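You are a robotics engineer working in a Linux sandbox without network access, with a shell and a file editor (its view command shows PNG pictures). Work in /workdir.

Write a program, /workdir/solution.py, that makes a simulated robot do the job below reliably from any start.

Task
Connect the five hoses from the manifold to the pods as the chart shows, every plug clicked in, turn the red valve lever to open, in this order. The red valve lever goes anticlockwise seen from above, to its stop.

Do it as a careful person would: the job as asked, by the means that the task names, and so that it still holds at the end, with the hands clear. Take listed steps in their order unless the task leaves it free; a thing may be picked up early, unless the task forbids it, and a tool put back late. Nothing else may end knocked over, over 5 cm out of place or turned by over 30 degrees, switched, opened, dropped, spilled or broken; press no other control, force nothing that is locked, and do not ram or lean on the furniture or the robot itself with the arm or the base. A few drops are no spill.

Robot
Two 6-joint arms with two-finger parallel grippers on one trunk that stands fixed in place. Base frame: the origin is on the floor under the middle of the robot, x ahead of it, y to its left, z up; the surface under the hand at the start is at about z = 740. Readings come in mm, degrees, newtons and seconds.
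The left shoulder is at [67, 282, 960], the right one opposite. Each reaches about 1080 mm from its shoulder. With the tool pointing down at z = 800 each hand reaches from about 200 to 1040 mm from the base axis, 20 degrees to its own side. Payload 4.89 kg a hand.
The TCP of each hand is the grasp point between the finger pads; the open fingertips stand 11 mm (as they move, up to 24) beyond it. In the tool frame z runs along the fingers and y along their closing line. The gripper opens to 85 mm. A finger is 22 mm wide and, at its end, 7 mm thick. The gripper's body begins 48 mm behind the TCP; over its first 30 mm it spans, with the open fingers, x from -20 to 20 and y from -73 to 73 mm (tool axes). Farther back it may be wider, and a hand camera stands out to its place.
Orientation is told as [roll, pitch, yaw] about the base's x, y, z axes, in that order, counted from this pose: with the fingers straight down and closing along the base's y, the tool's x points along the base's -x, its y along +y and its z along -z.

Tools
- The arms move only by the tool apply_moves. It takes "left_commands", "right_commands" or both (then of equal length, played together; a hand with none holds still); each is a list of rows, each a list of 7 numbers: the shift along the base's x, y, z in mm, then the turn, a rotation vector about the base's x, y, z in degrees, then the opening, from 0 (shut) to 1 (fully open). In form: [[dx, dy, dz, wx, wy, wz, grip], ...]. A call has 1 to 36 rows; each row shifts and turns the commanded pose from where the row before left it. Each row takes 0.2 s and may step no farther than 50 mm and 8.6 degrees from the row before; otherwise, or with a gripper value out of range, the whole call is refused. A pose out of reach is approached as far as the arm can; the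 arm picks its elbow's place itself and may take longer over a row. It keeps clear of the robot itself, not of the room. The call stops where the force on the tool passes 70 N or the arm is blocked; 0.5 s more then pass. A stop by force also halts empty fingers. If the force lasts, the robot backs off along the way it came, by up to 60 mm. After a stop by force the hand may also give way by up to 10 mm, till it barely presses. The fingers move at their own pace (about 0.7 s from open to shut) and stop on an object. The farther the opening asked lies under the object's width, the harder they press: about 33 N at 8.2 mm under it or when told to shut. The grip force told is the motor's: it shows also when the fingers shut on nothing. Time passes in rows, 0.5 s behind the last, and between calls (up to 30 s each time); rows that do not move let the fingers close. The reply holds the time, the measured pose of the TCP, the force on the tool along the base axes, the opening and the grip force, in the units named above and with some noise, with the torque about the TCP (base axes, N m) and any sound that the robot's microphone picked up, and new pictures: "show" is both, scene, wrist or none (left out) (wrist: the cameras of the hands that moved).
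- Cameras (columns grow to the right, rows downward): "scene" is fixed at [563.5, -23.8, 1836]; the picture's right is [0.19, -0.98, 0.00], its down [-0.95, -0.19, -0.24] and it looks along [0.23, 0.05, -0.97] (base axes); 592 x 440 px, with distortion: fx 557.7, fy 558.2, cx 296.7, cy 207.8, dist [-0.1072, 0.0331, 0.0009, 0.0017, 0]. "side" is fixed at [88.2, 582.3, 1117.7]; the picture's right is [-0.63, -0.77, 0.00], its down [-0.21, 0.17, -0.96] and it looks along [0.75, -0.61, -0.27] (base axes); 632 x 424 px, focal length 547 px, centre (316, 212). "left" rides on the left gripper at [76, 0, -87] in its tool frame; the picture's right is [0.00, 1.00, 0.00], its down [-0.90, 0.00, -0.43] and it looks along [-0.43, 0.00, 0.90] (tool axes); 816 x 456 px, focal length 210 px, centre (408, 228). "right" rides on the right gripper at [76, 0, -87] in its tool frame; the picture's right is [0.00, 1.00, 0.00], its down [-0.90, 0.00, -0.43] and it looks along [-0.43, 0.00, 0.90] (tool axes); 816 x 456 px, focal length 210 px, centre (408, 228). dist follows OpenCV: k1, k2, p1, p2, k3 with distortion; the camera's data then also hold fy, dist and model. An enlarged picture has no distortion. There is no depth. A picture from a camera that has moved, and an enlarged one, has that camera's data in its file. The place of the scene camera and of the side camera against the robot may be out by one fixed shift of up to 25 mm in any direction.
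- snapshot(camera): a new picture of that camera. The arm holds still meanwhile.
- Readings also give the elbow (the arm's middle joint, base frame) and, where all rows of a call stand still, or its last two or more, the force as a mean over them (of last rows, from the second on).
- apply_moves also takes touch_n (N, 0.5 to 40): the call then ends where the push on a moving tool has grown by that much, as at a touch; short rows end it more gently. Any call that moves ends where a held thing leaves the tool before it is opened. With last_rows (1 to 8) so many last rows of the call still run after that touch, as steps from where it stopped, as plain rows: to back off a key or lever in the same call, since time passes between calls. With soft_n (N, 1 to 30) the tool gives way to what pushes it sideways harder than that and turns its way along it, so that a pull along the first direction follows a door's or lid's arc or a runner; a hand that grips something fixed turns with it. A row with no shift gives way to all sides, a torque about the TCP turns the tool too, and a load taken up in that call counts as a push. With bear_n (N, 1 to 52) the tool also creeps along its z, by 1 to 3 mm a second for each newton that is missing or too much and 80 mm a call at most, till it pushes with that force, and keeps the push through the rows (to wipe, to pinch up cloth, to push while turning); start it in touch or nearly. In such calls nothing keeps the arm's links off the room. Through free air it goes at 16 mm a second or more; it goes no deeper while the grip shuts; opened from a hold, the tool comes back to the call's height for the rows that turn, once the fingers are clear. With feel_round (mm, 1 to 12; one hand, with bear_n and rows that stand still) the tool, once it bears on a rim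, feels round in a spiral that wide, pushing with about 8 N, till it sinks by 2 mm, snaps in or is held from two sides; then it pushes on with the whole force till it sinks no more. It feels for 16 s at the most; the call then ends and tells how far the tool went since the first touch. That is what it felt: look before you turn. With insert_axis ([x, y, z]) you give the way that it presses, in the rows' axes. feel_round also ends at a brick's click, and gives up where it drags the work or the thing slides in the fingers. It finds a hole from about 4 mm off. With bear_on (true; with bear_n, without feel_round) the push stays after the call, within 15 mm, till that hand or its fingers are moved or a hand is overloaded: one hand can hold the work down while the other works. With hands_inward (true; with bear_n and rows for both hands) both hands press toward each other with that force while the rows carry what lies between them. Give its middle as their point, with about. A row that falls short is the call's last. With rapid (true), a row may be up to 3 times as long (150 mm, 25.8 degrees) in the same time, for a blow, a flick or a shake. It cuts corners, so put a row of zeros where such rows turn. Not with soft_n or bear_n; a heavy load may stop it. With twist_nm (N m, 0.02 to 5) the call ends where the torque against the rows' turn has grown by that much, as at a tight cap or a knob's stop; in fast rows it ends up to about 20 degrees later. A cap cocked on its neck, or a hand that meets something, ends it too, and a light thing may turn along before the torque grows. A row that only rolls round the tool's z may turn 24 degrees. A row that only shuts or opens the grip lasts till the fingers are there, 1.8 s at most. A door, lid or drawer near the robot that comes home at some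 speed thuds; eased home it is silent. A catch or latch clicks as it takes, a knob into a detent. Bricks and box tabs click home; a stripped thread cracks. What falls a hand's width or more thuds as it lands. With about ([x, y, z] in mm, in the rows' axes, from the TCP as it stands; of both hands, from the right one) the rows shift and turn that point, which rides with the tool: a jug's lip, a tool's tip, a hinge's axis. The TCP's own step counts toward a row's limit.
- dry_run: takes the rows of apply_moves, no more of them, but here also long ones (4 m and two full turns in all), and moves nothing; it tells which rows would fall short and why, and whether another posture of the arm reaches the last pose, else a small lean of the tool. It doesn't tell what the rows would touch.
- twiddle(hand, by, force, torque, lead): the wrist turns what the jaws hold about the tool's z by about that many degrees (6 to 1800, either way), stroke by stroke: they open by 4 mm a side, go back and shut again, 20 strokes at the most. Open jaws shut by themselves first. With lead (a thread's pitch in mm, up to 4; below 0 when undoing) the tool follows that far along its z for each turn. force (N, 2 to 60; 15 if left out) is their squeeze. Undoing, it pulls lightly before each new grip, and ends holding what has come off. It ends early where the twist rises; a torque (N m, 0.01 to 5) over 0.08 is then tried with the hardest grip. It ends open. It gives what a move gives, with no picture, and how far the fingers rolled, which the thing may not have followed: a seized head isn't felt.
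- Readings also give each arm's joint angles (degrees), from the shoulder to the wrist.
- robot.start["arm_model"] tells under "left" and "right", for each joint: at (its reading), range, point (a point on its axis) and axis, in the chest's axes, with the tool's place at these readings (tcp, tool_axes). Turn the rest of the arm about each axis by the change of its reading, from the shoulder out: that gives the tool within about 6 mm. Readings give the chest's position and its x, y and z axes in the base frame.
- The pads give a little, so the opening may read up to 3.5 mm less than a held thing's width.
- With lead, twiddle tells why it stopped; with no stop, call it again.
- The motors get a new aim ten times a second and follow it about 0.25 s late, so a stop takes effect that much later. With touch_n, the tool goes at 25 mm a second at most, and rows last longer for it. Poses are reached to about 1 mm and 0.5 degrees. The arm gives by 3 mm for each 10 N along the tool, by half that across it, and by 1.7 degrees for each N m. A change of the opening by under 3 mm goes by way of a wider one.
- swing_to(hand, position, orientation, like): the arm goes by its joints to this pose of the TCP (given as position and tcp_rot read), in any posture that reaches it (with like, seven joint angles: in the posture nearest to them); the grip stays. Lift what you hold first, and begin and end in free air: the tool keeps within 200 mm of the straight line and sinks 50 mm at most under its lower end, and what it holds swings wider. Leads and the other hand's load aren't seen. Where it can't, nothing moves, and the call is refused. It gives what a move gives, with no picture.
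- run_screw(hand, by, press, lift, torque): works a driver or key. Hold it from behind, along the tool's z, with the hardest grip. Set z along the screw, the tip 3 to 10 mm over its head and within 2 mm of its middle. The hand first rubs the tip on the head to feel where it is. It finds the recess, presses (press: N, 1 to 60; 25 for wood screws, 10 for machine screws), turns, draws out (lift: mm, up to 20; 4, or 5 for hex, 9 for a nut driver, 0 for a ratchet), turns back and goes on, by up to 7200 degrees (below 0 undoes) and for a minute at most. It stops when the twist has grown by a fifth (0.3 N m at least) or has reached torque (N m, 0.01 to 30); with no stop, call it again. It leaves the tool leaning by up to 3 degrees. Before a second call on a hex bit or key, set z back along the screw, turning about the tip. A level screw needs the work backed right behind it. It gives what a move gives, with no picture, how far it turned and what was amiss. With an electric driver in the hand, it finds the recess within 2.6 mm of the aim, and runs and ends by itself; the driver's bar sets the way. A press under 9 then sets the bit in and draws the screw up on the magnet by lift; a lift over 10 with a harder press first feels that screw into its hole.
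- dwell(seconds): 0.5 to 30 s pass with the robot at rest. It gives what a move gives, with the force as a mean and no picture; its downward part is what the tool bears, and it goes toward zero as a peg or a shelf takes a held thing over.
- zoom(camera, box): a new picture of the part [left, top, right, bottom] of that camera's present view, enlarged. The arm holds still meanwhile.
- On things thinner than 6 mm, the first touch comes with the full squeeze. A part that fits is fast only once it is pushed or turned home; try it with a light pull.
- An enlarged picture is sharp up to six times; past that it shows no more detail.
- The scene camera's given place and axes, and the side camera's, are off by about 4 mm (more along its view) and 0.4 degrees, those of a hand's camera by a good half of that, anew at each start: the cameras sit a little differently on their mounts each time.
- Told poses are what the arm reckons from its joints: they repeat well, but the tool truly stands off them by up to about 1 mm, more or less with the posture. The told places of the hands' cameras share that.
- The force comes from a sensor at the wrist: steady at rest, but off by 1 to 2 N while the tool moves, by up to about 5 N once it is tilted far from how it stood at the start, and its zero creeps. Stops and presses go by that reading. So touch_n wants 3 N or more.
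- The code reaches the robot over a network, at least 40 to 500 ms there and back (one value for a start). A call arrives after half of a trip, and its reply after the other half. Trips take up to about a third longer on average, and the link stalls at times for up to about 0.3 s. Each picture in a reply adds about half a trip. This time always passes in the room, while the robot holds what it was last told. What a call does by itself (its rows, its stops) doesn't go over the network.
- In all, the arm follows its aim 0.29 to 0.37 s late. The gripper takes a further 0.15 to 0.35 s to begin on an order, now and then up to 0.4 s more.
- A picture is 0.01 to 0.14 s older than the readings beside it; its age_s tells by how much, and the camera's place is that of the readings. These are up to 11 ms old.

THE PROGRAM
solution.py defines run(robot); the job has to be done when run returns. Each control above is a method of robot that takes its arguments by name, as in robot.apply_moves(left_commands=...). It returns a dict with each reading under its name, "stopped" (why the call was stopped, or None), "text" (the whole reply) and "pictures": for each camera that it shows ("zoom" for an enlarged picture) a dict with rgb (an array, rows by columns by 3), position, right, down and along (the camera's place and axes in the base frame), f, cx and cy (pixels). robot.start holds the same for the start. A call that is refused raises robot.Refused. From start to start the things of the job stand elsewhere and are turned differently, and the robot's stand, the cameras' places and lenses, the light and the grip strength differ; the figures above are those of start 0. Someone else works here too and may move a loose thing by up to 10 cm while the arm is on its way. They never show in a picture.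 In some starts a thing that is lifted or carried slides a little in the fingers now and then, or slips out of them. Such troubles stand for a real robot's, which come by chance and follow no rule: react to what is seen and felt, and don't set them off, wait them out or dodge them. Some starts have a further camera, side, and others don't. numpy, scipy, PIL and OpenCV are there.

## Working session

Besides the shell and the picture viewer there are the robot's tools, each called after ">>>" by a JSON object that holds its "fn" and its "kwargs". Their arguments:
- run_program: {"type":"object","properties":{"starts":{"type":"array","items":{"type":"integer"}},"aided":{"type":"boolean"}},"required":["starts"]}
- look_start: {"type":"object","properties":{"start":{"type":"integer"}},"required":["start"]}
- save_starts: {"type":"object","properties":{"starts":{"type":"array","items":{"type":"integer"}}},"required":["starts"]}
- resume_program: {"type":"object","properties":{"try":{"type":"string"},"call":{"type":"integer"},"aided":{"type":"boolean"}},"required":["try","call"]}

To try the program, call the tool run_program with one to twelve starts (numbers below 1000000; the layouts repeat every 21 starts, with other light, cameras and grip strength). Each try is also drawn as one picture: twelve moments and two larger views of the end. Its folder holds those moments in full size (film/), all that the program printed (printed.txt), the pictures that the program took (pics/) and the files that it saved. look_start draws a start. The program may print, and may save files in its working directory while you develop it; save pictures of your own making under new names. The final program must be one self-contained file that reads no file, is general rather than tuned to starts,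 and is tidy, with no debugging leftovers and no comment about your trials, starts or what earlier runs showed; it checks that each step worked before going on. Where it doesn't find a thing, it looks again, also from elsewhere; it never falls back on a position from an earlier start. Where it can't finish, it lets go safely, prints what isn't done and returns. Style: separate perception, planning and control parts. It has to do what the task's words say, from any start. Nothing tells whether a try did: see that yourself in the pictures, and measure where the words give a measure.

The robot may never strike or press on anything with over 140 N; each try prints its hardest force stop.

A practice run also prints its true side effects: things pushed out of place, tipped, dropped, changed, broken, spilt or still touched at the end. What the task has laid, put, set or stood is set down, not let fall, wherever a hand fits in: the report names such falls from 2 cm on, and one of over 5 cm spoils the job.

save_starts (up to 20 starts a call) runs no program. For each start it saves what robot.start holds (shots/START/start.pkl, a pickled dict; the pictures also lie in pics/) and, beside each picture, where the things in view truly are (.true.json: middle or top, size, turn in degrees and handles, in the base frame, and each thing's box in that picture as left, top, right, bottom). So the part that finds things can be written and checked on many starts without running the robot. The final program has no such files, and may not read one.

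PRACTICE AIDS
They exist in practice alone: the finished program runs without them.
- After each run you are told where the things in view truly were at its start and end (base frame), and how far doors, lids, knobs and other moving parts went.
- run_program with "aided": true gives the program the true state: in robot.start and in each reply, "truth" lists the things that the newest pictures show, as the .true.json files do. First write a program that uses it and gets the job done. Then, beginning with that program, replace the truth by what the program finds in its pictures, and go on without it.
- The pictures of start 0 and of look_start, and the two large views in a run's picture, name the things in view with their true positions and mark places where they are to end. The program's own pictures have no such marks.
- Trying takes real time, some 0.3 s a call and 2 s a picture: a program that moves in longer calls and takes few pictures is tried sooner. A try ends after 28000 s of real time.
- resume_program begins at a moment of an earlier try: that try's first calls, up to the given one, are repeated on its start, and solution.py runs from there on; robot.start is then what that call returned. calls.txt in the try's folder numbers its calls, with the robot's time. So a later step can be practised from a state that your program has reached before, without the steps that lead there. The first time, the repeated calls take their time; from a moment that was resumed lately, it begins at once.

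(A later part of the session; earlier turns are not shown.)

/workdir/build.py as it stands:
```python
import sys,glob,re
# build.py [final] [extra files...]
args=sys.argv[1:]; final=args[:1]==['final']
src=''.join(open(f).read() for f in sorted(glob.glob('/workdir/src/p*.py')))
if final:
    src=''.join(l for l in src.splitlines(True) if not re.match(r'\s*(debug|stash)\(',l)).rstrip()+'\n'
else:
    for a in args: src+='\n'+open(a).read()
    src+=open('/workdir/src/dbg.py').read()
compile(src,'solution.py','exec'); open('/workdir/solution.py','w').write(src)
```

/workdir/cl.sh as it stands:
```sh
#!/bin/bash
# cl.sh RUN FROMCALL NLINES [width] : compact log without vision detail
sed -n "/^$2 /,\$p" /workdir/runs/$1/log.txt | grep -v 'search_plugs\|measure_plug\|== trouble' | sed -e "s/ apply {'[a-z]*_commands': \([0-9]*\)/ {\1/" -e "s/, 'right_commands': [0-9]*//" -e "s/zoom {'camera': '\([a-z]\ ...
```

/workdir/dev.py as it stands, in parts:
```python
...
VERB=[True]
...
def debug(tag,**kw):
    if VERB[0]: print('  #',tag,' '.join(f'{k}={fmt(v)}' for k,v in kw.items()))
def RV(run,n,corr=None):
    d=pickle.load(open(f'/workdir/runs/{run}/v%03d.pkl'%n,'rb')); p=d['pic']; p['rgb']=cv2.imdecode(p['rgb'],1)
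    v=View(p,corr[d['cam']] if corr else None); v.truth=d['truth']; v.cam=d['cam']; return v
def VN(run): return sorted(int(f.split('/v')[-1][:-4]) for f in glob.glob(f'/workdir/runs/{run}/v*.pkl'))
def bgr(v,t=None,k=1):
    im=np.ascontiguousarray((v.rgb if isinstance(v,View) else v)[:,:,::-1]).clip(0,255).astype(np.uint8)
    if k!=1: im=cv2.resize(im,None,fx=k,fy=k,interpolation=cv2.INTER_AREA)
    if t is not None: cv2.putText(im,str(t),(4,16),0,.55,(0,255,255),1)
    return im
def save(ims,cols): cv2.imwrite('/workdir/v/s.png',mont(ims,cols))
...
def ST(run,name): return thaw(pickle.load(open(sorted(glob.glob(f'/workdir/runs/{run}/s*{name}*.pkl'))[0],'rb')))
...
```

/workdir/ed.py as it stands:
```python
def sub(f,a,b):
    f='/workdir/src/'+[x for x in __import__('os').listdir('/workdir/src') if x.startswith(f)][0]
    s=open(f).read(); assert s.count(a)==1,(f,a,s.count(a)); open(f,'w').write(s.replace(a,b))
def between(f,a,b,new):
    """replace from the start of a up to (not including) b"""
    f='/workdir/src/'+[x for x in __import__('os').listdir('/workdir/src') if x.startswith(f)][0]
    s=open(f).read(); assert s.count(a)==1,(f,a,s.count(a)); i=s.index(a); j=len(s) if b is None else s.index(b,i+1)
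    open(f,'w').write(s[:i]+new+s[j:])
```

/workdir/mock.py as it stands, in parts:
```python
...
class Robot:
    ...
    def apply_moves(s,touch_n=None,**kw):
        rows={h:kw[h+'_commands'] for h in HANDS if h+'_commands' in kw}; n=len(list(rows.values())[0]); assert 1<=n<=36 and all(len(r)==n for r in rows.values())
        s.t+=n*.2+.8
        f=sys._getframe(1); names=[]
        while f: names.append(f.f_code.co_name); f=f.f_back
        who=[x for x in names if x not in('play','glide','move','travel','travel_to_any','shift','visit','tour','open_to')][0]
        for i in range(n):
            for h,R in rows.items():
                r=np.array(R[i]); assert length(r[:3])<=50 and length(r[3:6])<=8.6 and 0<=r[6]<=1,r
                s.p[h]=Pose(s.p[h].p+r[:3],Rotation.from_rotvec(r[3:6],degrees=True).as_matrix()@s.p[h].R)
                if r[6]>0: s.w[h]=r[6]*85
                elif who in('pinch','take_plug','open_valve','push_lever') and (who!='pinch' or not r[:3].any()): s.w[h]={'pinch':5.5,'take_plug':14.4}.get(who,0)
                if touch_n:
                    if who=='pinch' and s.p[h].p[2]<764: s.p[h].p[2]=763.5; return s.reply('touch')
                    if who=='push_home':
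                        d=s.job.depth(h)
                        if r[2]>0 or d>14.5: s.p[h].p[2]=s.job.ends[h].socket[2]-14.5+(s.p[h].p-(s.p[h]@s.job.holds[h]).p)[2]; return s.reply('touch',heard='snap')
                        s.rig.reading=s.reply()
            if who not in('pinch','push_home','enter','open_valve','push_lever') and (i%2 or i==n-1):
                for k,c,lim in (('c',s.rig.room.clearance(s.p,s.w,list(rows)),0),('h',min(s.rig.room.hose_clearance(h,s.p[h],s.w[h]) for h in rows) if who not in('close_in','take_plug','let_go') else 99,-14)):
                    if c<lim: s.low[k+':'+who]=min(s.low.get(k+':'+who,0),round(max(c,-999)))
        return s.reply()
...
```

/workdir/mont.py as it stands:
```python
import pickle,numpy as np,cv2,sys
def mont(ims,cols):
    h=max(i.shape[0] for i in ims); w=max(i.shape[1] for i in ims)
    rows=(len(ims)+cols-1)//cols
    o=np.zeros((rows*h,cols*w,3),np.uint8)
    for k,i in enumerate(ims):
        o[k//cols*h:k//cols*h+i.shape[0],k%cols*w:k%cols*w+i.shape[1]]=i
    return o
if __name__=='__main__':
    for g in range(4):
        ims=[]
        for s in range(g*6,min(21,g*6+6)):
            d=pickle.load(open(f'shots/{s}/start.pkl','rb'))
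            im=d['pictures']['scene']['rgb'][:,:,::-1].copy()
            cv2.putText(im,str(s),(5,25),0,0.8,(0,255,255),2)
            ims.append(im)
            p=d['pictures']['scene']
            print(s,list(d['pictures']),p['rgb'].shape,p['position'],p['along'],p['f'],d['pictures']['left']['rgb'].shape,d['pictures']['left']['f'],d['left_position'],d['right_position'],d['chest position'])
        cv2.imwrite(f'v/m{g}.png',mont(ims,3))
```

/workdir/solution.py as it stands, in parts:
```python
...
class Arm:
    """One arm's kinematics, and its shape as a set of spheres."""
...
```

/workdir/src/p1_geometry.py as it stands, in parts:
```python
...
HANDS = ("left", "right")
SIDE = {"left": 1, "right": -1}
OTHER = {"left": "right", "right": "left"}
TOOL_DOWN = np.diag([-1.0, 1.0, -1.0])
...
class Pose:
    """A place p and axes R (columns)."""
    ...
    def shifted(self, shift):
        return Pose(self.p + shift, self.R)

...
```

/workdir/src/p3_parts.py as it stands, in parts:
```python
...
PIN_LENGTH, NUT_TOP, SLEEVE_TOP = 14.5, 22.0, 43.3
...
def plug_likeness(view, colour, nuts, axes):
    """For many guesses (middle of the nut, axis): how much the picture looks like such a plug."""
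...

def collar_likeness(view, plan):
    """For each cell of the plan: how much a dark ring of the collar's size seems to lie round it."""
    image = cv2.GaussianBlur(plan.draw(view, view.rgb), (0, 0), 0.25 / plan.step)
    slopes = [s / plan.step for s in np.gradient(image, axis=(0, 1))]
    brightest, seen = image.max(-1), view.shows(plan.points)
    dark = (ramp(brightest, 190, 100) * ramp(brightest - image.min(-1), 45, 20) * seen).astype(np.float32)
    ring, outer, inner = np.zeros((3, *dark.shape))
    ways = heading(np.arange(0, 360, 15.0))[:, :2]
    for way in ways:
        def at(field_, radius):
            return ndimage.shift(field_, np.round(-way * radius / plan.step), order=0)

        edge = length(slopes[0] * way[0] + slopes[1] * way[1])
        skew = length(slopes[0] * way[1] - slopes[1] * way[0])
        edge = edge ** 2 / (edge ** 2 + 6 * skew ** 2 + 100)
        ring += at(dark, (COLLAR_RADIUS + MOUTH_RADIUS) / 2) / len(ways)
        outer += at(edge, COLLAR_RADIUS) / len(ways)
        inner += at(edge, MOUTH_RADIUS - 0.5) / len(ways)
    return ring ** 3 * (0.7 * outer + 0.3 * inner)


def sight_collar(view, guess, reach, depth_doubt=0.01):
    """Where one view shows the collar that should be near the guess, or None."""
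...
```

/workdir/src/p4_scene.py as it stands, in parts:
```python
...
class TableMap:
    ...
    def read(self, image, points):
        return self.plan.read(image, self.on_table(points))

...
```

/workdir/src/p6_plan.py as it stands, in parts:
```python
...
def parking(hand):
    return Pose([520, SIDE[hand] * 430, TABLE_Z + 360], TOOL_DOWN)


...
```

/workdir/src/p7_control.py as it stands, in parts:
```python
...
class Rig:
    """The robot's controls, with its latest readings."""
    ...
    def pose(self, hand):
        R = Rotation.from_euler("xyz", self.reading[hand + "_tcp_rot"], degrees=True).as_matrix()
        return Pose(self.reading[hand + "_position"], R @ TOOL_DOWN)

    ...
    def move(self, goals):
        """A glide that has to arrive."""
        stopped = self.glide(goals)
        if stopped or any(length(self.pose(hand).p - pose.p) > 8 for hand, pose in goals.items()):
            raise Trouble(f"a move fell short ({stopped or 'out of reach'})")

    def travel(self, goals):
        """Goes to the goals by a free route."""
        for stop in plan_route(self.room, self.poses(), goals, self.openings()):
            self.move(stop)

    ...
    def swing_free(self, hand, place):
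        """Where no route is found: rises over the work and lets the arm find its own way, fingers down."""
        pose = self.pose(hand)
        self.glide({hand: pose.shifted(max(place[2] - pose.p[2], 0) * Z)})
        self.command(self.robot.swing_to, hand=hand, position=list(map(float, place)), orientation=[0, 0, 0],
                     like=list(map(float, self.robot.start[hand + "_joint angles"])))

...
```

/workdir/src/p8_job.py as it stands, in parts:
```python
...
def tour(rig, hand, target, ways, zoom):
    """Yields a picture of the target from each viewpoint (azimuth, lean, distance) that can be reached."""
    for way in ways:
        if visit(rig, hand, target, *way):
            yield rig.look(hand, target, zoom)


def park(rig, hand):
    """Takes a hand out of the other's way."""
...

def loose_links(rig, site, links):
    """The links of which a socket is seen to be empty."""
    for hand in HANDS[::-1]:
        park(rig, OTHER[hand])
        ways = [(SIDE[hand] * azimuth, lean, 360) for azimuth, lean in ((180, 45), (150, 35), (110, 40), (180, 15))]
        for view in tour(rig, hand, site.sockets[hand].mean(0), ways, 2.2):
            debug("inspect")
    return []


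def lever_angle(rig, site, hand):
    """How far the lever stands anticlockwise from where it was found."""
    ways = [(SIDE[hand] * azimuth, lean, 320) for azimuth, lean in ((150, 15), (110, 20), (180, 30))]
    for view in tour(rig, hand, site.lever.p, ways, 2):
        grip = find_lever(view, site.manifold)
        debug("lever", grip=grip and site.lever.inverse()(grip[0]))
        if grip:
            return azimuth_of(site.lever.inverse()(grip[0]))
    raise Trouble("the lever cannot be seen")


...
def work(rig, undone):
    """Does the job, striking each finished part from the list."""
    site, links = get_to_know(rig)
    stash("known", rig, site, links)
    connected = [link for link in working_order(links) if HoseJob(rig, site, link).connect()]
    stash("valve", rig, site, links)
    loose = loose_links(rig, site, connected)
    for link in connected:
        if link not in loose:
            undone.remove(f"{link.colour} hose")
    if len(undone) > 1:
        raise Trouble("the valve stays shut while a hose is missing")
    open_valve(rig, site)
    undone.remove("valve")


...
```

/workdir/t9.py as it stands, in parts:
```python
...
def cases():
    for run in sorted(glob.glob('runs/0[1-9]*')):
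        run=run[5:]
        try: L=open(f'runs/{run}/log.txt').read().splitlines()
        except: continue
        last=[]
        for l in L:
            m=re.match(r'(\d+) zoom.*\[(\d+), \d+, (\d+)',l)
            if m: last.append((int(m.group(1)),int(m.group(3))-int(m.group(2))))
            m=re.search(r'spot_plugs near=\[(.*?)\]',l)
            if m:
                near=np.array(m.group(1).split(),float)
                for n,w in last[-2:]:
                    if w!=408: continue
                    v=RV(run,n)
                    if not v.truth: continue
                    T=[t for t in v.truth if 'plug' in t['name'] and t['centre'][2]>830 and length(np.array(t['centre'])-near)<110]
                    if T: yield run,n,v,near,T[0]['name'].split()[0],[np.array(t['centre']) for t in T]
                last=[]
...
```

View /workdir/v/s.png

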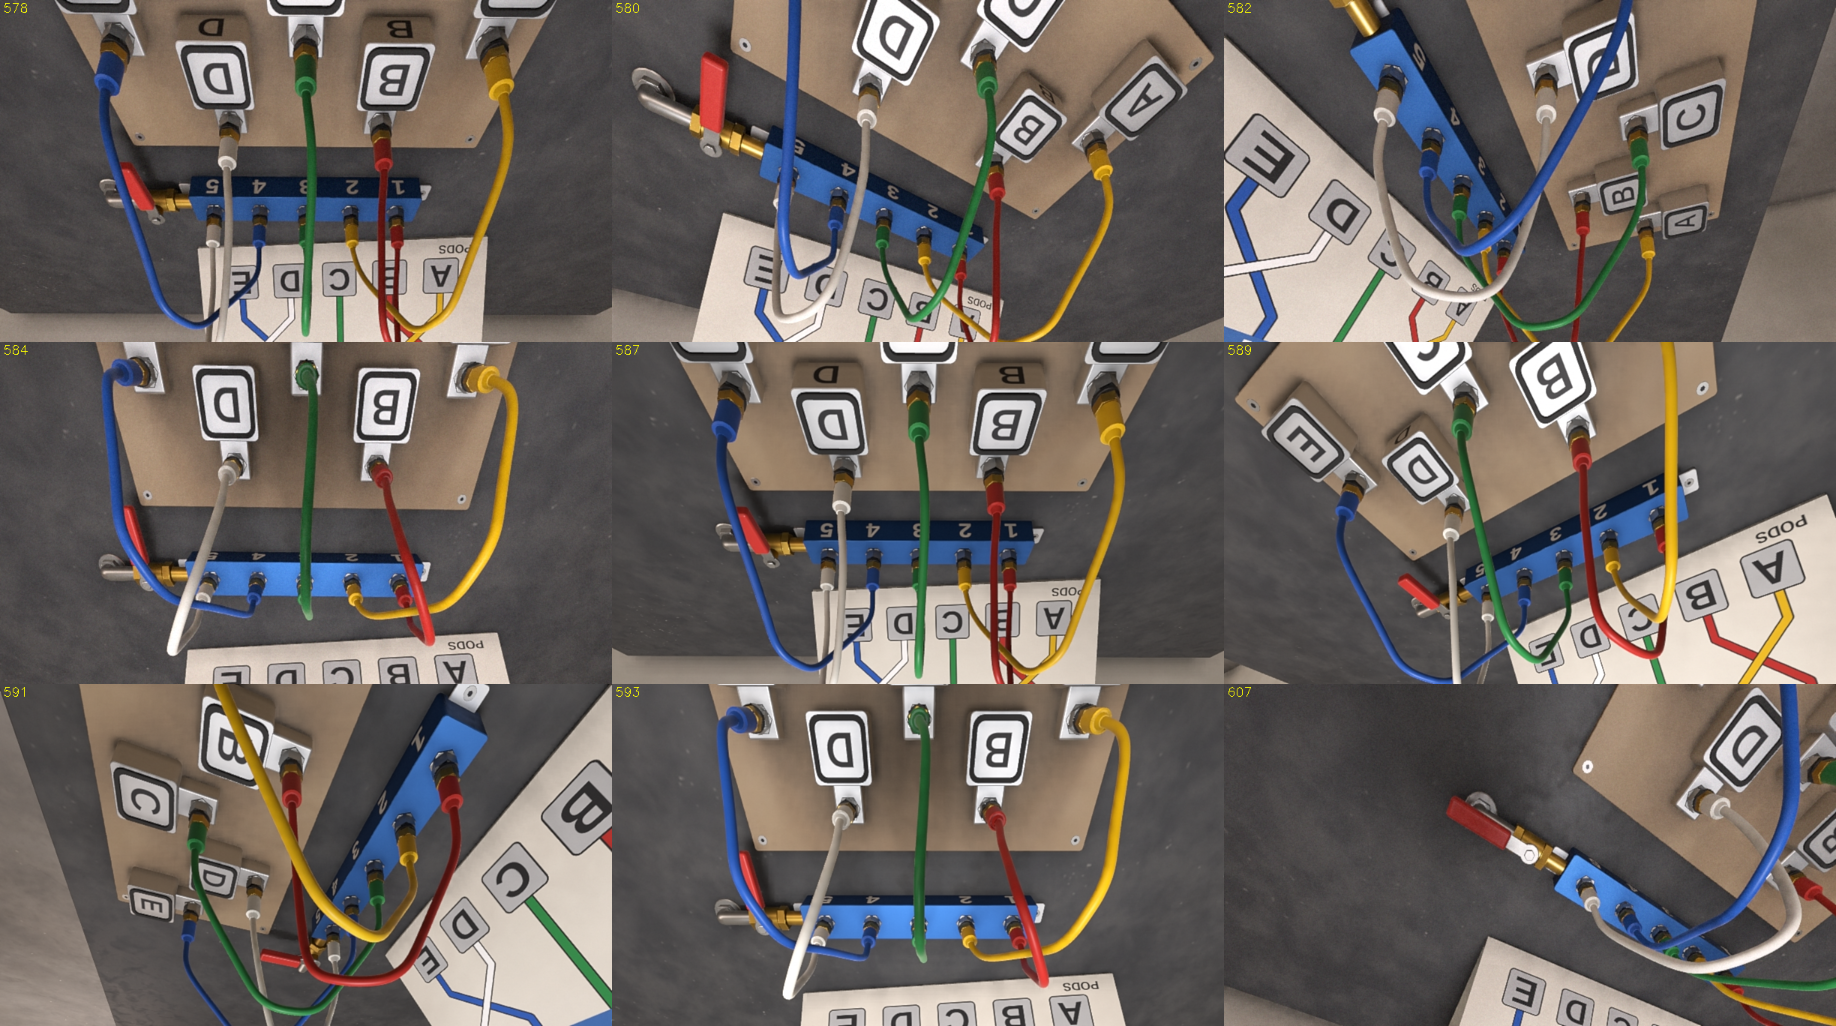

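```bash
cd /workdir && sed -i "s/if x not in('play',/if x not in('command','play',/" mock.py; time python3 mock.py 0 8 14; python3 - <<'EOF'
from dev import *
VERB[0]=False
for r in ('027_start0','027_start1','027_start8'):
    rig,site,links=ST(r,'valve')
    ns=VN(r)
    for n in ns[2:4]+ns[-9:-1]:
        v=RV(r,n,rig.correction); out=[];e=[]
        for l in links:
            for i in (l.port,l.inlet):
                s=site.sockets[v.cam][i]
                nuts=s+3.75*Z+np.array(list(itertools.product((-1.5,0,1.5),repeat=3)))
                out.append(plug_likeness(v,l.colour,nuts,np.tile(Z,(27,1))).max()); e.append(int(sight_collar(v,s,2) is not None))
        print(r[-1],n,v.cam[0],' '.join('%2d'%min(x*100,99) for x in out),''.join(map(str,e)))
    print([l for l in open(f'runs/{r}/log.txt') if '# valve' in l or '# lever' in l])
EOF
```

```text
0 0.0 t515 
8 -100.0 t501 blue b41 a72    | red b6 a72   
14 100.0 t562 red b113 a72   
0 7 l  0  0  0  0  0  0  0  0  0  0 1111111111
0 9 l  0  0  0  0  0  0  0  0  0  0 1111111111
0 578 r 63 85 69 95 15 81 60 91 67 88 0000000000
0 580 r 11 83 61 93 41 72 41  0  0 79 0000001000
0 582 r 16 96 11 94 67 63 52  0 36 51 0000000000
0 584 r 14 20 26 54  0  0  0 14  9  8 0000000010
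0 587 l 58 85 81 95 16 88 63 91 32 92 0000000000
0 589 l 13 92 50  0 50 58 26 74 37 61 0000001000
0 591 l 57 94 52  0 48 67 10 62 31 60 0000101000
0 593 l 20 22 31 49  0  0  0 13  2  3 0000000000
['  # lever grip=[-0.4 50.8  0. ]\n', '  # valve stopped=True angle=90.45\n']
1 7 l  0  0  0  0  0  0  0  0  0  0 1111111111
1 9 l  0  0  0  0  0  0  0  0  0  0 1111111111
1 593 r 27 39 34 92 14 67 32 55 44 55 0000000000
1 595 r 19 37 34 91 28 49 32  0  0 26 0000000000
1 597 r  0 63 19 89 24 67 43  0 16 56 0000000000
1 599 r  1 10 11 51  0  0 15 12  8  6 0000000000
1 602 l 57 86 78 92 36 77 60 79 83 81 0000000000
1 604 l 91 96 86  0 29 51 54 61  2 47 0000000000
1 606 l 79 94 43  0 78 87 33 46 16 47 0000000000
1 608 l 17 35 43 48  0  0 21 13 14 14 0000000000
['  # lever grip=[ 1.85 51.96  0.  ]\n', '  # valve stopped=True angle=87.96\n']
8 7 l  0  0  0  0  0  0  0  0  0  0 1111111111
8 9 l  0  0  0  0  0  0  0  0  0  0 1111111011
8 691 r  0 74  0 38  0  0  0  0  0  0 0000000010
8 703 r 21 89 79 96 16 81 58 88 10 90 0000000000
8 705 r 22 96 58 90 31 71  1  0  2 76 0000000000
8 707 r  3 98 12 96 68 73 55  0 47 64 0000000000
8 709 r 22 22 22 46  0  0 13 29 10 11 0000000010
8 712 l 20 84 65 93 28 84 25 85 20 91 0000000000
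8 714 l 65 87 10  0 61 57 15 69 63 64 0000001000
8 716 l 72 65 65  0 53 67  1 67 88 60 0000000000
['  # lever grip=[-1.1  51.72  0.  ]\n', '  # valve stopped=True angle=91.22\n']
real	0m34.481s
user	0m34.572s
sys	0m0.096s
```

```bash
cd /workdir && grep -n 'def swing_free\|def check_hold\|def attitude\|def plug_stands\|def loose_links' src/*.py && python3 - <<'EOF'
from ed import *
sub('p3','''def collar_likeness(''','''def plug_stands(view, colour, socket):
    """Whether the view shows a plug of that colour standing in the socket."""
    nuts = socket + (NUT_TOP - PIN_LENGTH) / 2 * Z + np.array(list(itertools.product((-1.5, 0, 1.5), repeat=3)))
    return plug_likeness(view, colour, nuts, np.tile(Z, (len(nuts), 1))).max() > 0.12


def collar_likeness(''')
between('p8','def loose_links(','def lever_angle(','''def confirm_links(rig, site, links):
    """Those of the links whose plugs are both seen in their sockets, from one side or another."""
    unseen = {(link.colour, index) for link in links for index in (link.port, link.inlet)}
    for hand in HANDS[::-1]:
        park(rig, OTHER[hand])
        sockets = site.sockets[hand]
        ways = [(SIDE[hand] * azimuth, lean, 380) for azimuth, lean in ((170, 47), (150, 42), (115, 42), (185, 55))]
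        for view in tour(rig, hand, sockets.mean(0) - 20 * X, ways, 2.2):
            unseen = {(colour, index) for colour, index in unseen if not plug_stands(view, colour, sockets[index])}
            debug("confirm", unseen=unseen)
            if not unseen:
                return links
    return [link for link in links if link.colour not in dict(unseen)]


''')
between('p8','    loose = loose_links','    if len(undone) > 1','''    for link in confirm_links(rig, site, connected):
        undone.remove(f"{link.colour} hose")
''')
EOF
(J=60 ROT=1 SEED=1 timeout 550 python3 mock.py 0 1 2 3 4 5 6 7 8 9 10 > /tmp/m1.txt 2>&1 &) ; J=60 ROT=1 SEED=2 timeout 550 python3 mock.py 11 12 13 14 15 16 17 18 19 20 > /tmp/m2.txt 2>&1; sleep 15; cut -c1-330 /tmp/m1.txt /tmp/m2.txt
```

```text
src/p5_arm.py:71:    def attitude(self, pose):
src/p7_control.py:95:    def swing_free(self, hand, place):
src/p8_job.py:201:    def check_hold(self, hand, view=None):
src/p8_job.py:446:def loose_links(rig, site, links):
0 0.0 t393 yellow b0 a54    | blue FAIL {no hand fits in where the hose lies} bend=[694.22 128.27 743.  ]
1 0.0 t516 green b0 a36    | yellow b0 a54    | red b120 a36   
2 0.0 t534 blue b0 a54    | red b0 a36   
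3 0.0 t517 yellow b0 a0    | blue b35 a72    | red b0 a0    | white b0 a0   
4 -50.0 t511 green b47 a72    | blue b0 a54   
5 50.0 t503 green b0 a54    | blue b47 a54   
6 0.0 t519 yellow b0 a36    | blue b0 a54    | red b61 a72    | white b0 a54   
7 0.0 t553 yellow b0 a36    | white b0 a36   
8 -100.0 t525 blue b0 a54    | white b0 a36   
9 0.0 t503 green b0 a0    | yellow b0 a54    | white b0 a36   
10 -50.0 t503 green b0 a36    | blue b54 a54    | red b6 a72   
11 -100.0 t523 red b0 a36   
12 0.0 t517 yellow b0 a54    | blue b47 a72    | red b6 a36    | white b0 a0   
13 0.0 t510 green b0 a36    | blue b0 a0    | red b76 a72   
14 100.0 t518 yellow b0 a36    | red b0 a0    | white b0 a36   
15 -50.0 t519 blue b0 a36    | red b0 a36   
16 -50.0 t515 green b0 a54    | white b0 a54   
17 0.0 t518 green b0 a54    | yellow b0 a36    | blue b41 a36    | red b0 a0    | white b0 a54   
18 0.0 t516 green b0 a54    | yellow b41 a72    | red b24 a72    | white b0 a54   
19 -50.0 t496 green b0 a36    | blue b0 a0    | red b35 a72   
20 0.0 t529 blue b0 a54    | red b0 a54    | white b0 a54   
```

```bash
cd /workdir && grep -n 'def confirm_links\|def plug_stands' src/*.py && cat > x_swing.py <<'EOF'
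def run(robot):
    rig=Rig(robot)
    for hand,e in (('right',[-77.9,-4.3,-170]),('left',[-77,-10,-10])):
        rig.travel({hand:Pose([730,SIDE[hand]*250,960],Rotation.from_euler('xyz',e,degrees=True).as_matrix()@TOOL_DOWN)})
        rig.swing_free(hand,parking(hand).p); print(rig.pose(hand).p,rig.reading[hand+'_tcp_rot'],rig.reading[hand+'_joint angles'])
        rig.move({hand:rig.pose(hand).shifted(50*X)}); print(rig.pose(hand).p)
EOF
python3 build.py x_swing.py
```

```text
src/p3_parts.py:155:def plug_stands(view, colour, socket):
src/p8_job.py:446:def confirm_links(rig, site, links):
```

>>> {"fn": "run_program", "kwargs": {"starts": [0], "aided": true}}

```text
start 0: the program ran to its end; ended at 29 s after 9 calls; force stops 0; side effects: none; picture: runs/028_start0/film.png
truly, at the start (base frame, mm): red hose middle [836.0, -265.0, 744.0]; red hose plug middle [730.0, -248.0, 747.0], turned -85.0 degrees; red hose plug middle [734.0, -292.0, 747.0], turned -85.0 degrees; yellow hose middle [742.0, 315.0, 744.0]; yellow hose plug middle [637.0, 338.0, 747.0], turned -90.0 degrees; yellow hose plug middle [637.0, 294.0, 747.0], turned -90.0 degrees; green hose middle [768.0, -398.0, 744.0]; green hose plug middle [663.0, -378.0, 747.0], turned -89.0 degrees; green hose plug middle [664.0, -422.0, 747.0], turned -89.0 degrees; blue hose middle [788.0, 203.0, 744.0]; blue hose plug middle [690.0, 245.0, 747.0], turned -101.0 degrees; blue hose plug middle [681.0, 202.0, 747.0], turned -101.0 degrees; white hose middle [848.0, 425.0, 744.0]; white hose plug middle [742.0, 407.0, 747.0], turned -69.0 degrees; white hose plug middle [758.0, 366.0, 747.0], turned -69.0 degrees; red valve lever middle [856.0, -170.0, 785.0], turned to 0.0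 degrees (shut 0.0, open 90.0)
truly, at the end (base frame, mm): red hose middle [836.0, -265.0, 744.0]; red hose plug middle [730.0, -248.0, 747.0], turned -85.0 degrees; red hose plug middle [734.0, -292.0, 747.0], turned -85.0 degrees; yellow hose middle [742.0, 315.0, 744.0]; yellow hose plug middle [637.0, 338.0, 747.0], turned -90.0 degrees; yellow hose plug middle [637.0, 294.0, 747.0], turned -90.0 degrees; green hose middle [768.0, -398.0, 744.0]; green hose plug middle [663.0, -378.0, 747.0], turned -89.0 degrees; green hose plug middle [664.0, -422.0, 747.0], turned -89.0 degrees; blue hose middle [788.0, 203.0, 744.0]; blue hose plug middle [690.0, 245.0, 747.0], turned -101.0 degrees; blue hose plug middle [681.0, 202.0, 747.0], turned -101.0 degrees; white hose middle [848.0, 425.0, 744.0]; white hose plug middle [742.0, 407.0, 747.0], turned -69.0 degrees; white hose plug middle [758.0, 366.0, 747.0], turned -69.0 degrees; red valve lever middle [856.0, -170.0, 785.0], turned to 0.0 degrees (shut 0.0, open 90.0)
truly, parts that move: red valve lever turns from 0 (shut) to 90 (open) degrees: 0 at the start, 0 to 0 on the way, 0 at the end
[ 519.7 -430.5 1100.2] [0.1, -0.1, 0.0] [-18.3, -6.8, 0.0, 102.7, 95.9, 89.8, -18.3]
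[ 569.7 -429.9 1100. ]
[ 519.7  429.9 1099.9] [-0.3, 0.1, 0.0] [-18.3, -6.7, 0.0, 102.5, 95.7, 89.7, -18.3]
[ 570.2  430.3 1099.8]
real 21 s cpu 1 s
```

```bash
cd /workdir && python3 build.py && grep -c 'x_swing\|_KINDS' solution.py
df -h /workdir | tail -1
```

```text
0
/dev/vda        252G  3.3G   78G   5% /
```

>>> {"fn": "run_program", "kwargs": {"starts": [23,24,26,32,35,36]}}

```text
start 23: the program ran to its end; ended at 739 s after 344 calls; force stops 0; side effects: none; picture: runs/029_start23/film.png
truly, at the start (base frame, mm): red hose middle [798.0, -217.0, 744.0]; red hose plug middle [692.0, -229.0, 747.0], turned -71.0 degrees; red hose plug middle [706.0, -271.0, 747.0], turned -71.0 degrees; yellow hose middle [853.0, 373.0, 746.0]; yellow hose plug middle [767.0, 315.0, 747.0], turned -50.0 degrees; yellow hose plug middle [753.0, 369.0, 748.0], turned -96.0 degrees; green hose middle [834.0, -444.0, 744.0]; green hose plug middle [747.0, -383.0, 747.0], turned -113.0 degrees; green hose plug middle [729.0, -424.0, 747.0], turned -113.0 degrees; blue hose middle [811.0, 242.0, 744.0]; blue hose plug middle [708.0, 269.0, 747.0], turned -93.0 degrees; blue hose plug middle [706.0, 225.0, 747.0], turned -93.0 degrees; white hose middle [751.0, 384.0, 744.0]; white hose plug middle [647.0, 410.0, 747.0], turned -92.0 degrees; white hose plug middle [645.0, 366.0, 747.0], turned -92.0 degrees; red valve lever middle [856.0, -170.0, 785.0], turned to 0.0 degrees (shut 0.0, open 90.0)
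truly, at the end (base frame, mm): red hose middle [847.0, 78.0, 896.0]; red hose plug middle [900.0, 103.0, 795.0], turned -149.0 degrees; red hose plug middle [790.0, 64.0, 793.0], turned -165.0 degrees; yellow hose middle [813.0, 88.0, 889.0]; yellow hose plug middle [900.0, 52.0, 795.0], turned 176.0 degrees; yellow hose plug middle [729.0, 128.0, 793.0], turned 167.0 degrees; green hose middle [814.0, 1.0, 891.0]; green hose plug middle [728.0, 0.0, 793.0], turned 8.0 degrees; green hose plug middle [900.0, -1.0, 795.0], turned 5.0 degrees; blue hose middle [816.0, -95.0, 889.0]; blue hose plug middle [900.0, -52.0, 795.0], turned -167.0 degrees; blue hose plug middle [729.0, -128.0, 793.0], turned -157.0 degrees; white hose middle [845.0, -86.0, 897.0]; white hose plug middle [900.0, -104.0, 795.0], turned 173.0 degrees; white hose plug middle [791.0, -64.0, 793.0], turned 152.0 degrees; red valve lever middle [900.0, -214.0, 785.0], turned to 90.0 degrees (shut 0.0, open 90.0)
truly, parts that move: red valve lever turns from 0 (shut) to 90 (open) degrees: 0 at the start, 0 to 90 on the way, 90 at the end
All five hoses are connected and the valve is open.
real 970 s cpu 53 s

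start 24: the program ran to its end; ended at 763 s after 343 calls; force stops 0; side effects: none; picture: runs/029_start24/film.png
truly, at the start (base frame, mm): red hose middle [818.0, -205.0, 744.0]; red hose plug middle [711.0, -199.0, 747.0], turned -81.0 degrees; red hose plug middle [718.0, -242.0, 747.0], turned -81.0 degrees; yellow hose middle [867.0, 293.0, 745.0]; yellow hose plug middle [761.0, 333.0, 750.0], turned -96.0 degrees; yellow hose plug middle [767.0, 241.0, 747.0], turned -77.0 degrees; green hose middle [828.0, -470.0, 744.0]; green hose plug middle [729.0, -428.0, 747.0], turned -101.0 degrees; green hose plug middle [721.0, -472.0, 747.0], turned -101.0 degrees; blue hose middle [748.0, 315.0, 744.0]; blue hose plug middle [648.0, 277.0, 747.0], turned -58.0 degrees; blue hose plug middle [672.0, 240.0, 747.0], turned -58.0 degrees; white hose middle [859.0, 444.0, 744.0]; white hose plug middle [752.0, 432.0, 747.0], turned -72.0 degrees; white hose plug middle [766.0, 391.0, 747.0], turned -72.0 degrees; red valve lever middle [856.0, -170.0, 785.0], turned to 0.0 degrees (shut 0.0, open 90.0)
truly, at the end (base frame, mm): red hose middle [847.0, 78.0, 897.0]; red hose plug middle [900.0, 103.0, 795.0], turned -169.0 degrees; red hose plug middle [791.0, 64.0, 793.0], turned -165.0 degrees; yellow hose middle [815.0, 88.0, 889.0]; yellow hose plug middle [900.0, 52.0, 795.0], turned 161.0 degrees; yellow hose plug middle [729.0, 128.0, 793.0], turned 165.0 degrees; green hose middle [814.0, 2.0, 891.0]; green hose plug middle [729.0, 0.0, 793.0], turned 6.0 degrees; green hose plug middle [900.0, -1.0, 795.0], turned 2.0 degrees; blue hose middle [816.0, -94.0, 889.0]; blue hose plug middle [900.0, -52.0, 795.0], turned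 -173.0 degrees; blue hose plug middle [729.0, -128.0, 793.0], turned -157.0 degrees; white hose middle [848.0, -80.0, 896.0]; white hose plug middle [791.0, -64.0, 793.0], turned -20.0 degrees; white hose plug middle [900.0, -104.0, 795.0], turned -46.0 degrees; red valve lever middle [900.0, -214.0, 785.0], turned to 90.0 degrees (shut 0.0, open 90.0)
truly, parts that move: red valve lever turns from 0 (shut) to 90 (open) degrees: 0 at the start, 0 to 90 on the way, 90 at the end
All five hoses are connected and the valve is open.
real 977 s cpu 46 s

start 26: the program ran to its end; ended at 708 s after 367 calls; force stops 0; side effects: none; picture: runs/029_start26/film.png
truly, at the start (base frame, mm): red hose middle [732.0, -289.0, 746.0]; red hose plug middle [655.0, -217.0, 748.0], turned -123.0 degrees; red hose plug middle [645.0, -231.0, 748.0], turned -133.0 degrees; yellow hose middle [819.0, 388.0, 744.0]; yellow hose plug middle [713.0, 373.0, 747.0], turned -70.0 degrees; yellow hose plug middle [728.0, 332.0, 747.0], turned -70.0 degrees; green hose middle [753.0, -334.0, 746.0]; green hose plug middle [648.0, -326.0, 748.0], turned -85.0 degrees; green hose plug middle [650.0, -353.0, 748.0], turned -90.0 degrees; blue hose middle [753.0, 277.0, 744.0]; blue hose plug middle [647.0, 286.0, 747.0], turned -83.0 degrees; blue hose plug middle [652.0, 242.0, 747.0], turned -83.0 degrees; white hose middle [793.0, 478.0, 744.0]; white hose plug middle [687.0, 487.0, 747.0], turned -83.0 degrees; white hose plug middle [692.0, 443.0, 747.0], turned -83.0 degrees; red valve lever middle [856.0, -120.0, 785.0], turned to 0.0 degrees (shut 0.0, open 90.0)
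truly, at the end (base frame, mm): red hose middle [847.0, 130.0, 896.0]; red hose plug middle [900.0, 153.0, 795.0], turned -133.0 degrees; red hose plug middle [790.0, 114.0, 793.0], turned -160.0 degrees; yellow hose middle [814.0, 137.0, 889.0]; yellow hose plug middle [900.0, 102.0, 795.0], turned 177.0 degrees; yellow hose plug middle [728.0, 178.0, 793.0], turned 172.0 degrees; green hose middle [814.0, 51.0, 891.0]; green hose plug middle [729.0, 50.0, 793.0], turned 4.0 degrees; green hose plug middle [900.0, 49.0, 795.0], turned -7.0 degrees; blue hose middle [817.0, -46.0, 889.0]; blue hose plug middle [900.0, -2.0, 795.0], turned 179.0 degrees; blue hose plug middle [729.0, -78.0, 793.0], turned -153.0 degrees; white hose middle [848.0, -29.0, 897.0]; white hose plug middle [791.0, -14.0, 794.0], turned -16.0 degrees; white hose plug middle [900.0, -54.0, 795.0], turned -53.0 degrees; red valve lever middle [900.0, -164.0, 785.0], turned to 90.0 degrees (shut 0.0, open 90.0)
truly, parts that move: red valve lever turns from 0 (shut) to 90 (open) degrees: 0 at the start, 0 to 90 on the way, 90 at the end
yellow hose: a plug has shifted in the fingers
All five hoses are connected and the valve is open.
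real 960 s cpu 52 s

start 32: the program ran to its end; ended at 706 s after 357 calls; force stops 0; side effects: none; picture: runs/029_start32/film.png
truly, at the start (base frame, mm): red hose middle [890.0, -504.0, 744.0]; red hose plug middle [785.0, -484.0, 747.0], turned -89.0 degrees; red hose plug middle [786.0, -528.0, 747.0], turned -89.0 degrees; yellow hose middle [753.0, 226.0, 744.0]; yellow hose plug middle [646.0, 231.0, 747.0], turned -81.0 degrees; yellow hose plug middle [653.0, 188.0, 747.0], turned -81.0 degrees; green hose middle [756.0, -443.0, 744.0]; green hose plug middle [650.0, -425.0, 747.0], turned -88.0 degrees; green hose plug middle [652.0, -469.0, 747.0], turned -88.0 degrees; blue hose middle [883.0, 107.0, 744.0]; blue hose plug middle [793.0, 165.0, 747.0], turned -111.0 degrees; blue hose plug middle [777.0, 124.0, 747.0], turned -111.0 degrees; white hose middle [790.0, 315.0, 744.0]; white hose plug middle [690.0, 354.0, 747.0], turned -99.0 degrees; white hose plug middle [683.0, 311.0, 747.0], turned -99.0 degrees; red valve lever middle [856.0, -270.0, 785.0], turned to 0.0 degrees (shut 0.0, open 90.0)
truly, at the end (base frame, mm): red hose middle [843.0, -15.0, 896.0]; red hose plug middle [790.0, -36.0, 793.0], turned 26.0 degrees; red hose plug middle [900.0, 3.0, 795.0], turned 12.0 degrees; yellow hose middle [815.0, -11.0, 889.0]; yellow hose plug middle [900.0, -48.0, 795.0], turned -170.0 degrees; yellow hose plug middle [728.0, 28.0, 793.0], turned 172.0 degrees; green hose middle [813.0, -97.0, 891.0]; green hose plug middle [728.0, -100.0, 793.0], turned -1.0 degrees; green hose plug middle [900.0, -101.0, 795.0], turned 16.0 degrees; blue hose middle [818.0, -198.0, 889.0]; blue hose plug middle [900.0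, -152.0, 795.0], turned 166.0 degrees; blue hose plug middle [729.0, -228.0, 794.0], turned -157.0 degrees; white hose middle [844.0, -186.0, 897.0]; white hose plug middle [900.0, -204.0, 795.0], turned 174.0 degrees; white hose plug middle [791.0, -164.0, 793.0], turned 151.0 degrees; red valve lever middle [900.0, -314.0, 785.0], turned to 90.0 degrees (shut 0.0, open 90.0)
truly, parts that move: red valve lever turns from 0 (shut) to 90 (open) degrees: 0 at the start, 0 to 90 on the way, 90 at the end
All five hoses are connected and the valve is open.
real 930 s cpu 50 s

start 35: the program ran to its end; ended at 1111 s after 540 calls; force stops 0; side effects: none; picture: runs/029_start35/film.png
truly, at the start (base frame, mm): red hose middle [892.0, -146.0, 744.0]; red hose plug middle [786.0, -141.0, 747.0], turned -51.0 degrees; red hose plug middle [814.0, -174.0, 747.0], turned -50.0 degrees; yellow hose middle [877.0, 456.0, 744.0]; yellow hose plug middle [770.0, 447.0, 747.0], turned -74.0 degrees; yellow hose plug middle [783.0, 405.0, 747.0], turned -74.0 degrees; green hose middle [743.0, -191.0, 744.0]; green hose plug middle [637.0, -171.0, 747.0], turned -63.0 degrees; green hose plug middle [658.0, -210.0, 747.0], turned -62.0 degrees; blue hose middle [762.0, 357.0, 744.0]; blue hose plug middle [656.0, 371.0, 747.0], turned -86.0 degrees; blue hose plug middle [660.0, 327.0, 747.0], turned -86.0 degrees; white hose middle [781.0, 529.0, 744.0]; white hose plug middle [675.0, 546.0, 747.0], turned -87.0 degrees; white hose plug middle [677.0, 502.0, 747.0], turned -87.0 degrees; red valve lever middle [856.0, -70.0, 785.0], turned to 0.0 degrees (shut 0.0, open 90.0)
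truly, at the end (base frame, mm): red hose middle [807.0, -226.0, 763.0]; red hose plug middle [872.0, -180.0, 748.0], turned -122.0 degrees; red hose plug middle [907.0, -268.0, 748.0], turned -125.0 degrees; yellow hose middle [817.0, 190.0, 889.0]; yellow hose plug middle [900.0, 152.0, 795.0], turned -169.0 degrees; yellow hose plug middle [729.0, 228.0, 794.0], turned 153.0 degrees; green hose middle [828.0, 106.0, 888.0]; green hose plug middle [728.0, 100.0, 793.0], turned 0.0 degrees; green hose plug middle [900.0, 99.0, 795.0], turned 11.0 degrees; blue hose middle [816.0, 5.0, 889.0]; blue hose plug middle [900.0, 48.0, 795.0], turned 175.0 degrees; blue hose plug middle [729.0, -28.0, 793.0], turned -166.0 degrees; white hose middle [845.0, 14.0, 896.0]; white hose plug middle [900.0, -4.0, 795.0], turned 159.0 degrees; white hose plug middle [790.0, 36.0, 793.0], turned 158.0 degrees; red valve lever middle [856.0, -70.0, 785.0], turned to 0.0 degrees (shut 0.0, open 90.0)
truly, parts that move: red valve lever turns from 0 (shut) to 90 (open) degrees: 0 at the start, 0 to 0 on the way, 0 at the end
blue hose: a plug has shifted in the fingers
red hose: a plug did not sit well in the fingers
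red hose: a plug was lost from view
red hose: a plug did not sit well in the fingers
red hose: none of the poses can be reached
red hose: none of the poses can be reached
red hose: none of the poses can be reached
red hose: none of the poses can be reached
red hose: none of the poses can be reached
red hose: none of the poses can be reached
red hose: no hanging plug can be seen
red hose: no hanging plug can be seen
red hose: no hanging plug can be seen
red hose: none of the poses can be reached
red hose: none of the poses can be reached
red hose: none of the poses can be reached
Stopped: the valve stays shut while a hose is missing.
Not done: red hose, valve.
real 1396 s cpu 90 s

start 36: the program ran to its end; ended at 789 s after 412 calls; force stops 0; side effects: none; picture: runs/029_start36/film.png
truly, at the start (base frame, mm): red hose middle [879.0, -337.0, 744.0]; red hose plug middle [772.0, -340.0, 747.0], turned -77.0 degrees; red hose plug middle [782.0, -382.0, 747.0], turned -77.0 degrees; yellow hose middle [823.0, 307.0, 748.0]; yellow hose plug middle [725.0, 265.0, 749.0], turned -59.0 degrees; yellow hose plug middle [735.0, 251.0, 748.0], turned -68.0 degrees; green hose middle [733.0, -270.0, 744.0]; green hose plug middle [629.0, -297.0, 747.0], turned -64.0 degrees; green hose plug middle [649.0, -335.0, 747.0], turned -64.0 degrees; blue hose middle [840.0, 213.0, 744.0]; blue hose plug middle [733.0, 206.0, 747.0], turned -74.0 degrees; blue hose plug middle [745.0, 164.0, 747.0], turned -74.0 degrees; white hose middle [787.0, 319.0, 751.0]; white hose plug middle [730.0, 405.0, 748.0], turned 26.0 degrees; white hose plug middle [712.0, 389.0, 749.0], turned 55.0 degrees; red valve lever middle [856.0, -220.0, 785.0], turned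 to 0.0 degrees (shut 0.0, open 90.0)
truly, at the end (base frame, mm): red hose middle [844.0, 35.0, 896.0]; red hose plug middle [790.0, 14.0, 793.0], turned 27.0 degrees; red hose plug middle [900.0, 54.0, 795.0], turned -6.0 degrees; yellow hose middle [815.0, 39.0, 889.0]; yellow hose plug middle [900.0, 2.0, 795.0], turned -177.0 degrees; yellow hose plug middle [728.0, 78.0, 793.0], turned 155.0 degrees; green hose middle [814.0, -54.0, 891.0]; green hose plug middle [900.0, -50.0, 795.0], turned -157.0 degrees; green hose plug middle [728.0, -50.0, 793.0], turned 177.0 degrees; blue hose middle [815.0, -145.0, 889.0]; blue hose plug middle [900.0, -102.0, 795.0], turned 173.0 degrees; blue hose plug middle [728.0, -178.0, 793.0], turned -158.0 degrees; white hose middle [847.0, -127.0, 896.0]; white hose plug middle [790.0, -114.0, 793.0], turned -19.0 degrees; white hose plug middle [900.0, -154.0, 795.0], turned -16.0 degrees; red valve lever middle [900.0, -264.0, 785.0], turned to 90.0 degrees (shut 0.0, open 90.0)
truly, parts that move: red valve lever turns from 0 (shut) to 90 (open) degrees: 0 at the start, 0 to 90 on the way, 90 at the end
green hose: a move fell short (stopped in row 12 (right hand): the held thing left the tool; the commanded pose is now the measured one)
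green hose: a move fell short (stopped in row 1 (right hand): the held thing left the tool; the commanded pose is now the measured one)
yellow hose: a plug has shifted in the fingers
white hose: a move fell short (stopped in row 11 (right hand): the held thing left the tool; the commanded pose is now the measured one)
All five hoses are connected and the valve is open.
real 1069 s cpu 58 s
```

```bash
cd /workdir; sed -n '/== done_blue/,/== picked_white/p' runs/029_start35/log.txt | awk '/^[0-9]+ /{n=$1} /# (pick|spot_plugs|close_in|TROUBLE|measure_held|offerings)|== picked/{print n,$0}' | sed -e 's/, /,/g; s/  */ /g; s/\([0-9][0-9]\)\.[0-9]*/\1/g' | cut -c1-170 | uniq -f1 | head -60; python3 - <<'EOF'
from dev import *
import re
r='029_start35'
L=open(f'runs/{r}/log.txt').read(); L=L[L.index('== done_blue'):L.index('== picked_white')].splitlines()
ns=[];last=[];want=False
for l in L:
    m=re.match(r'(\d+) zoom',l)
    if m:
        last.append(int(m.group(1)))
        if want: ns.append(last[-1]); want=False
    if '# pick' in l: ns.append(last[-3])
    if '== picked' in l: want=True
save([cv2.resize(bgr(RV(r,n),n),(544,304)) for n in ns[:10]],2)
EOF
```

```text
236 # pick pose=[ 933 -174 764 ]^[ 0. 0. -1.] bend=[ 968 -160 743 ] ends=[ 813 -149 747 ] opening=24
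244 # offerings costs=[0.96,0.73,1.43,1.04,1.04,1.05,1.58,1.37]
245 == picked_red
249 # spot_plugs near=[ 749 -186 935] plugs=[[ 740 -181 940]^[0.6 0.3 0.74],[ 680 -199 992]^[0.72 0.36 0.6 ]]
250 # close_in azimuth=110 twist=31
254 # measure_held support=0.70 hold=[19 1.7 46]^[-0.59 -0.01 -0.81]
257 # measure_held support=0.71 hold=[19 1.6 46]^[-0.59 -0.01 -0.81]
261 # spot_plugs near=[ 719 -218 902 ] plugs=[[ 792 -188 989]^[0. 0.01 1. ],[ 731 -237 855]^[0.16 0.16 0.97]]
262 # close_in azimuth=-160 twist=1.35
269 # TROUBLE what=a plug did not sit well in the fingers
270 # measure_held support=0.76 hold=[19 1.1 46]^[-0.59 -0.01 -0.81]
274 # spot_plugs near=[ 655 -198 902] plugs=[[ 734 -187 989]^[-0. -0. 1.],[ 658 -201 850]^[0.21 0.05 0.98]]
275 # close_in azimuth=-150 twist=39
276 # TROUBLE what=a plug was lost from view
277 # measure_held support=0.69 hold=[19 1. 46]^[-0.59 -0. -0.81]
282 # spot_plugs near=[ 765 -262 902 ] plugs=[[ 792 -188 990]^[0. 0. 1.],[ 770 -251 839]^[0.03 0.19 0.98]]
283 # close_in azimuth=-140 twist=-10
290 # TROUBLE what=a plug did not sit well in the fingers
307 # pick pose=[ 606 -260 764 ]^[ 0. 0. -1.] bend=[ 607 -261 743 ] ends=[ 728 -176 743 ] opening=24
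317 # offerings costs=[0.96,0.53,1.49,0.84,1.03,0.85,1.62,1.16]
319 == picked_red
323 # spot_plugs near=[ 748 -186 934] plugs=[[ 715 -117 958]^[ 0.36 -0.64 0.68],[ 782 -224 936]^[ 0.38 -0.51 0.77]]
323 # TROUBLE what=none of the poses can be reached
327 # spot_plugs near=[ 748 -186 934] plugs=[[ 718 -115 959]^[ 0.31 -0.52 0.79],[ 778 -208 943]^[ 0.36 -0.5 0.79]]
327 # TROUBLE what=none of the poses can be reached
331 # spot_plugs near=[ 748 -186 934] plugs=[[ 718 -115 959]^[ 0.34 -0.64 0.69],[ 780 -220 938]^[ 0.39 -0.53 0.75]]
331 # TROUBLE what=none of the poses can be reached
346 # pick pose=[ 709 -260 764 ]^[ 0. 0. -1.] bend=[ 709 -263 743 ] ends=[ 846 -258 743 ] opening=24
356 # offerings costs=[0.95,1.13,1.42,1.45,1.01,1.46,1.56,1.77]
357 == picked_red
361 # spot_plugs near=[ 728 -176 935] plugs=[[ 783 -198 943]^[-0.59 -0.05 0.8 ],[ 692 -193 971]^[-0.6 0.33 0.73]]
362 # close_in azimuth=80 twist=16
366 # measure_held support=0.61 hold=[20 0.3 46]^[-0.59 0.01 -0.8 ]
369 # measure_held support=0.63 hold=[20 0.6 46]^[-0.59 0. -0.8 ]
375 # spot_plugs near=[ 728 -233 902] plugs=[[ 793 -188 989]^[ 0. -0. 1.],[ 778 -173 995]^[-0.55 -0.35 0.76]]
376 # measure_held support=0.69 hold=[19 0.8 46]^[-0.59 -0. -0.81]
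376 # TROUBLE what=none of the poses can be reached
377 # measure_held support=0.69 hold=[19 0.8 46]^[-0.59 -0. -0.81]
377 # TROUBLE what=none of the poses can be reached
378 # measure_held support=0.70 hold=[19 0.8 46]^[-0.59 -0. -0.81]
378 # TROUBLE what=none of the poses can be reached
395 # pick pose=[760 272 818 ]^[ 0. 0. -1.] bend=[745 266 793 ] ends=[738 387 743 ] opening=24
406 # offerings costs=[2.80,0.73,1.79,0.65,2.69,0.92,1.94,0.98]
407 == picked_red
415 # spot_plugs near=[748 316 935] plugs=[[795 370 961]^[-0.13 -0.63 0.77],[759 280 970]^[-0.39 -0.61 0.69]]
417 # close_in azimuth=-150 twist=167
422 # measure_held support=0.75 hold=[17 1.1 46]^[-0.6 -0. -0.8]
425 # measure_held support=0.76 hold=[17 1. 46]^[-0.6 -0. -0.8]
426 # TROUBLE what=no hanging plug can be seen
427 # measure_held support=0.74 hold=[17 0.4 47 ]^[-0.61 -0.01 -0.8 ]
429 # TROUBLE what=no hanging plug can be seen
430 # measure_held support=0.74 hold=[18 0.2 46]^[-0.61 -0.01 -0.8 ]
431 # TROUBLE what=no hanging plug can be seen
447 # pick pose=[ 789 -375 812 ]^[ 0. 0. -1.] bend=[ 787 -376 791 ] ends=[ 756 -253 743 ] opening=24
457 # offerings costs=[0.99,0.75,1.45,1.05,1.03,1.07,1.59,1.37]
458 == picked_red
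462 # spot_plugs near=[ 749 -186 935] plugs=[[ 703 -142 947]^[ 0.55 -0.35 0.76],[ 765 -196 960]^[ 0.4 -0.57 0.72]]
462 # TROUBLE what=none of the poses can be reached
466 # spot_plugs near=[ 749 -186 935] plugs=[[ 703 -142 947]^[ 0.55 -0.35 0.76],[ 765 -196 960]^[ 0.4 -0.57 0.72]]
466 # TROUBLE what=none of the poses can be reached
```

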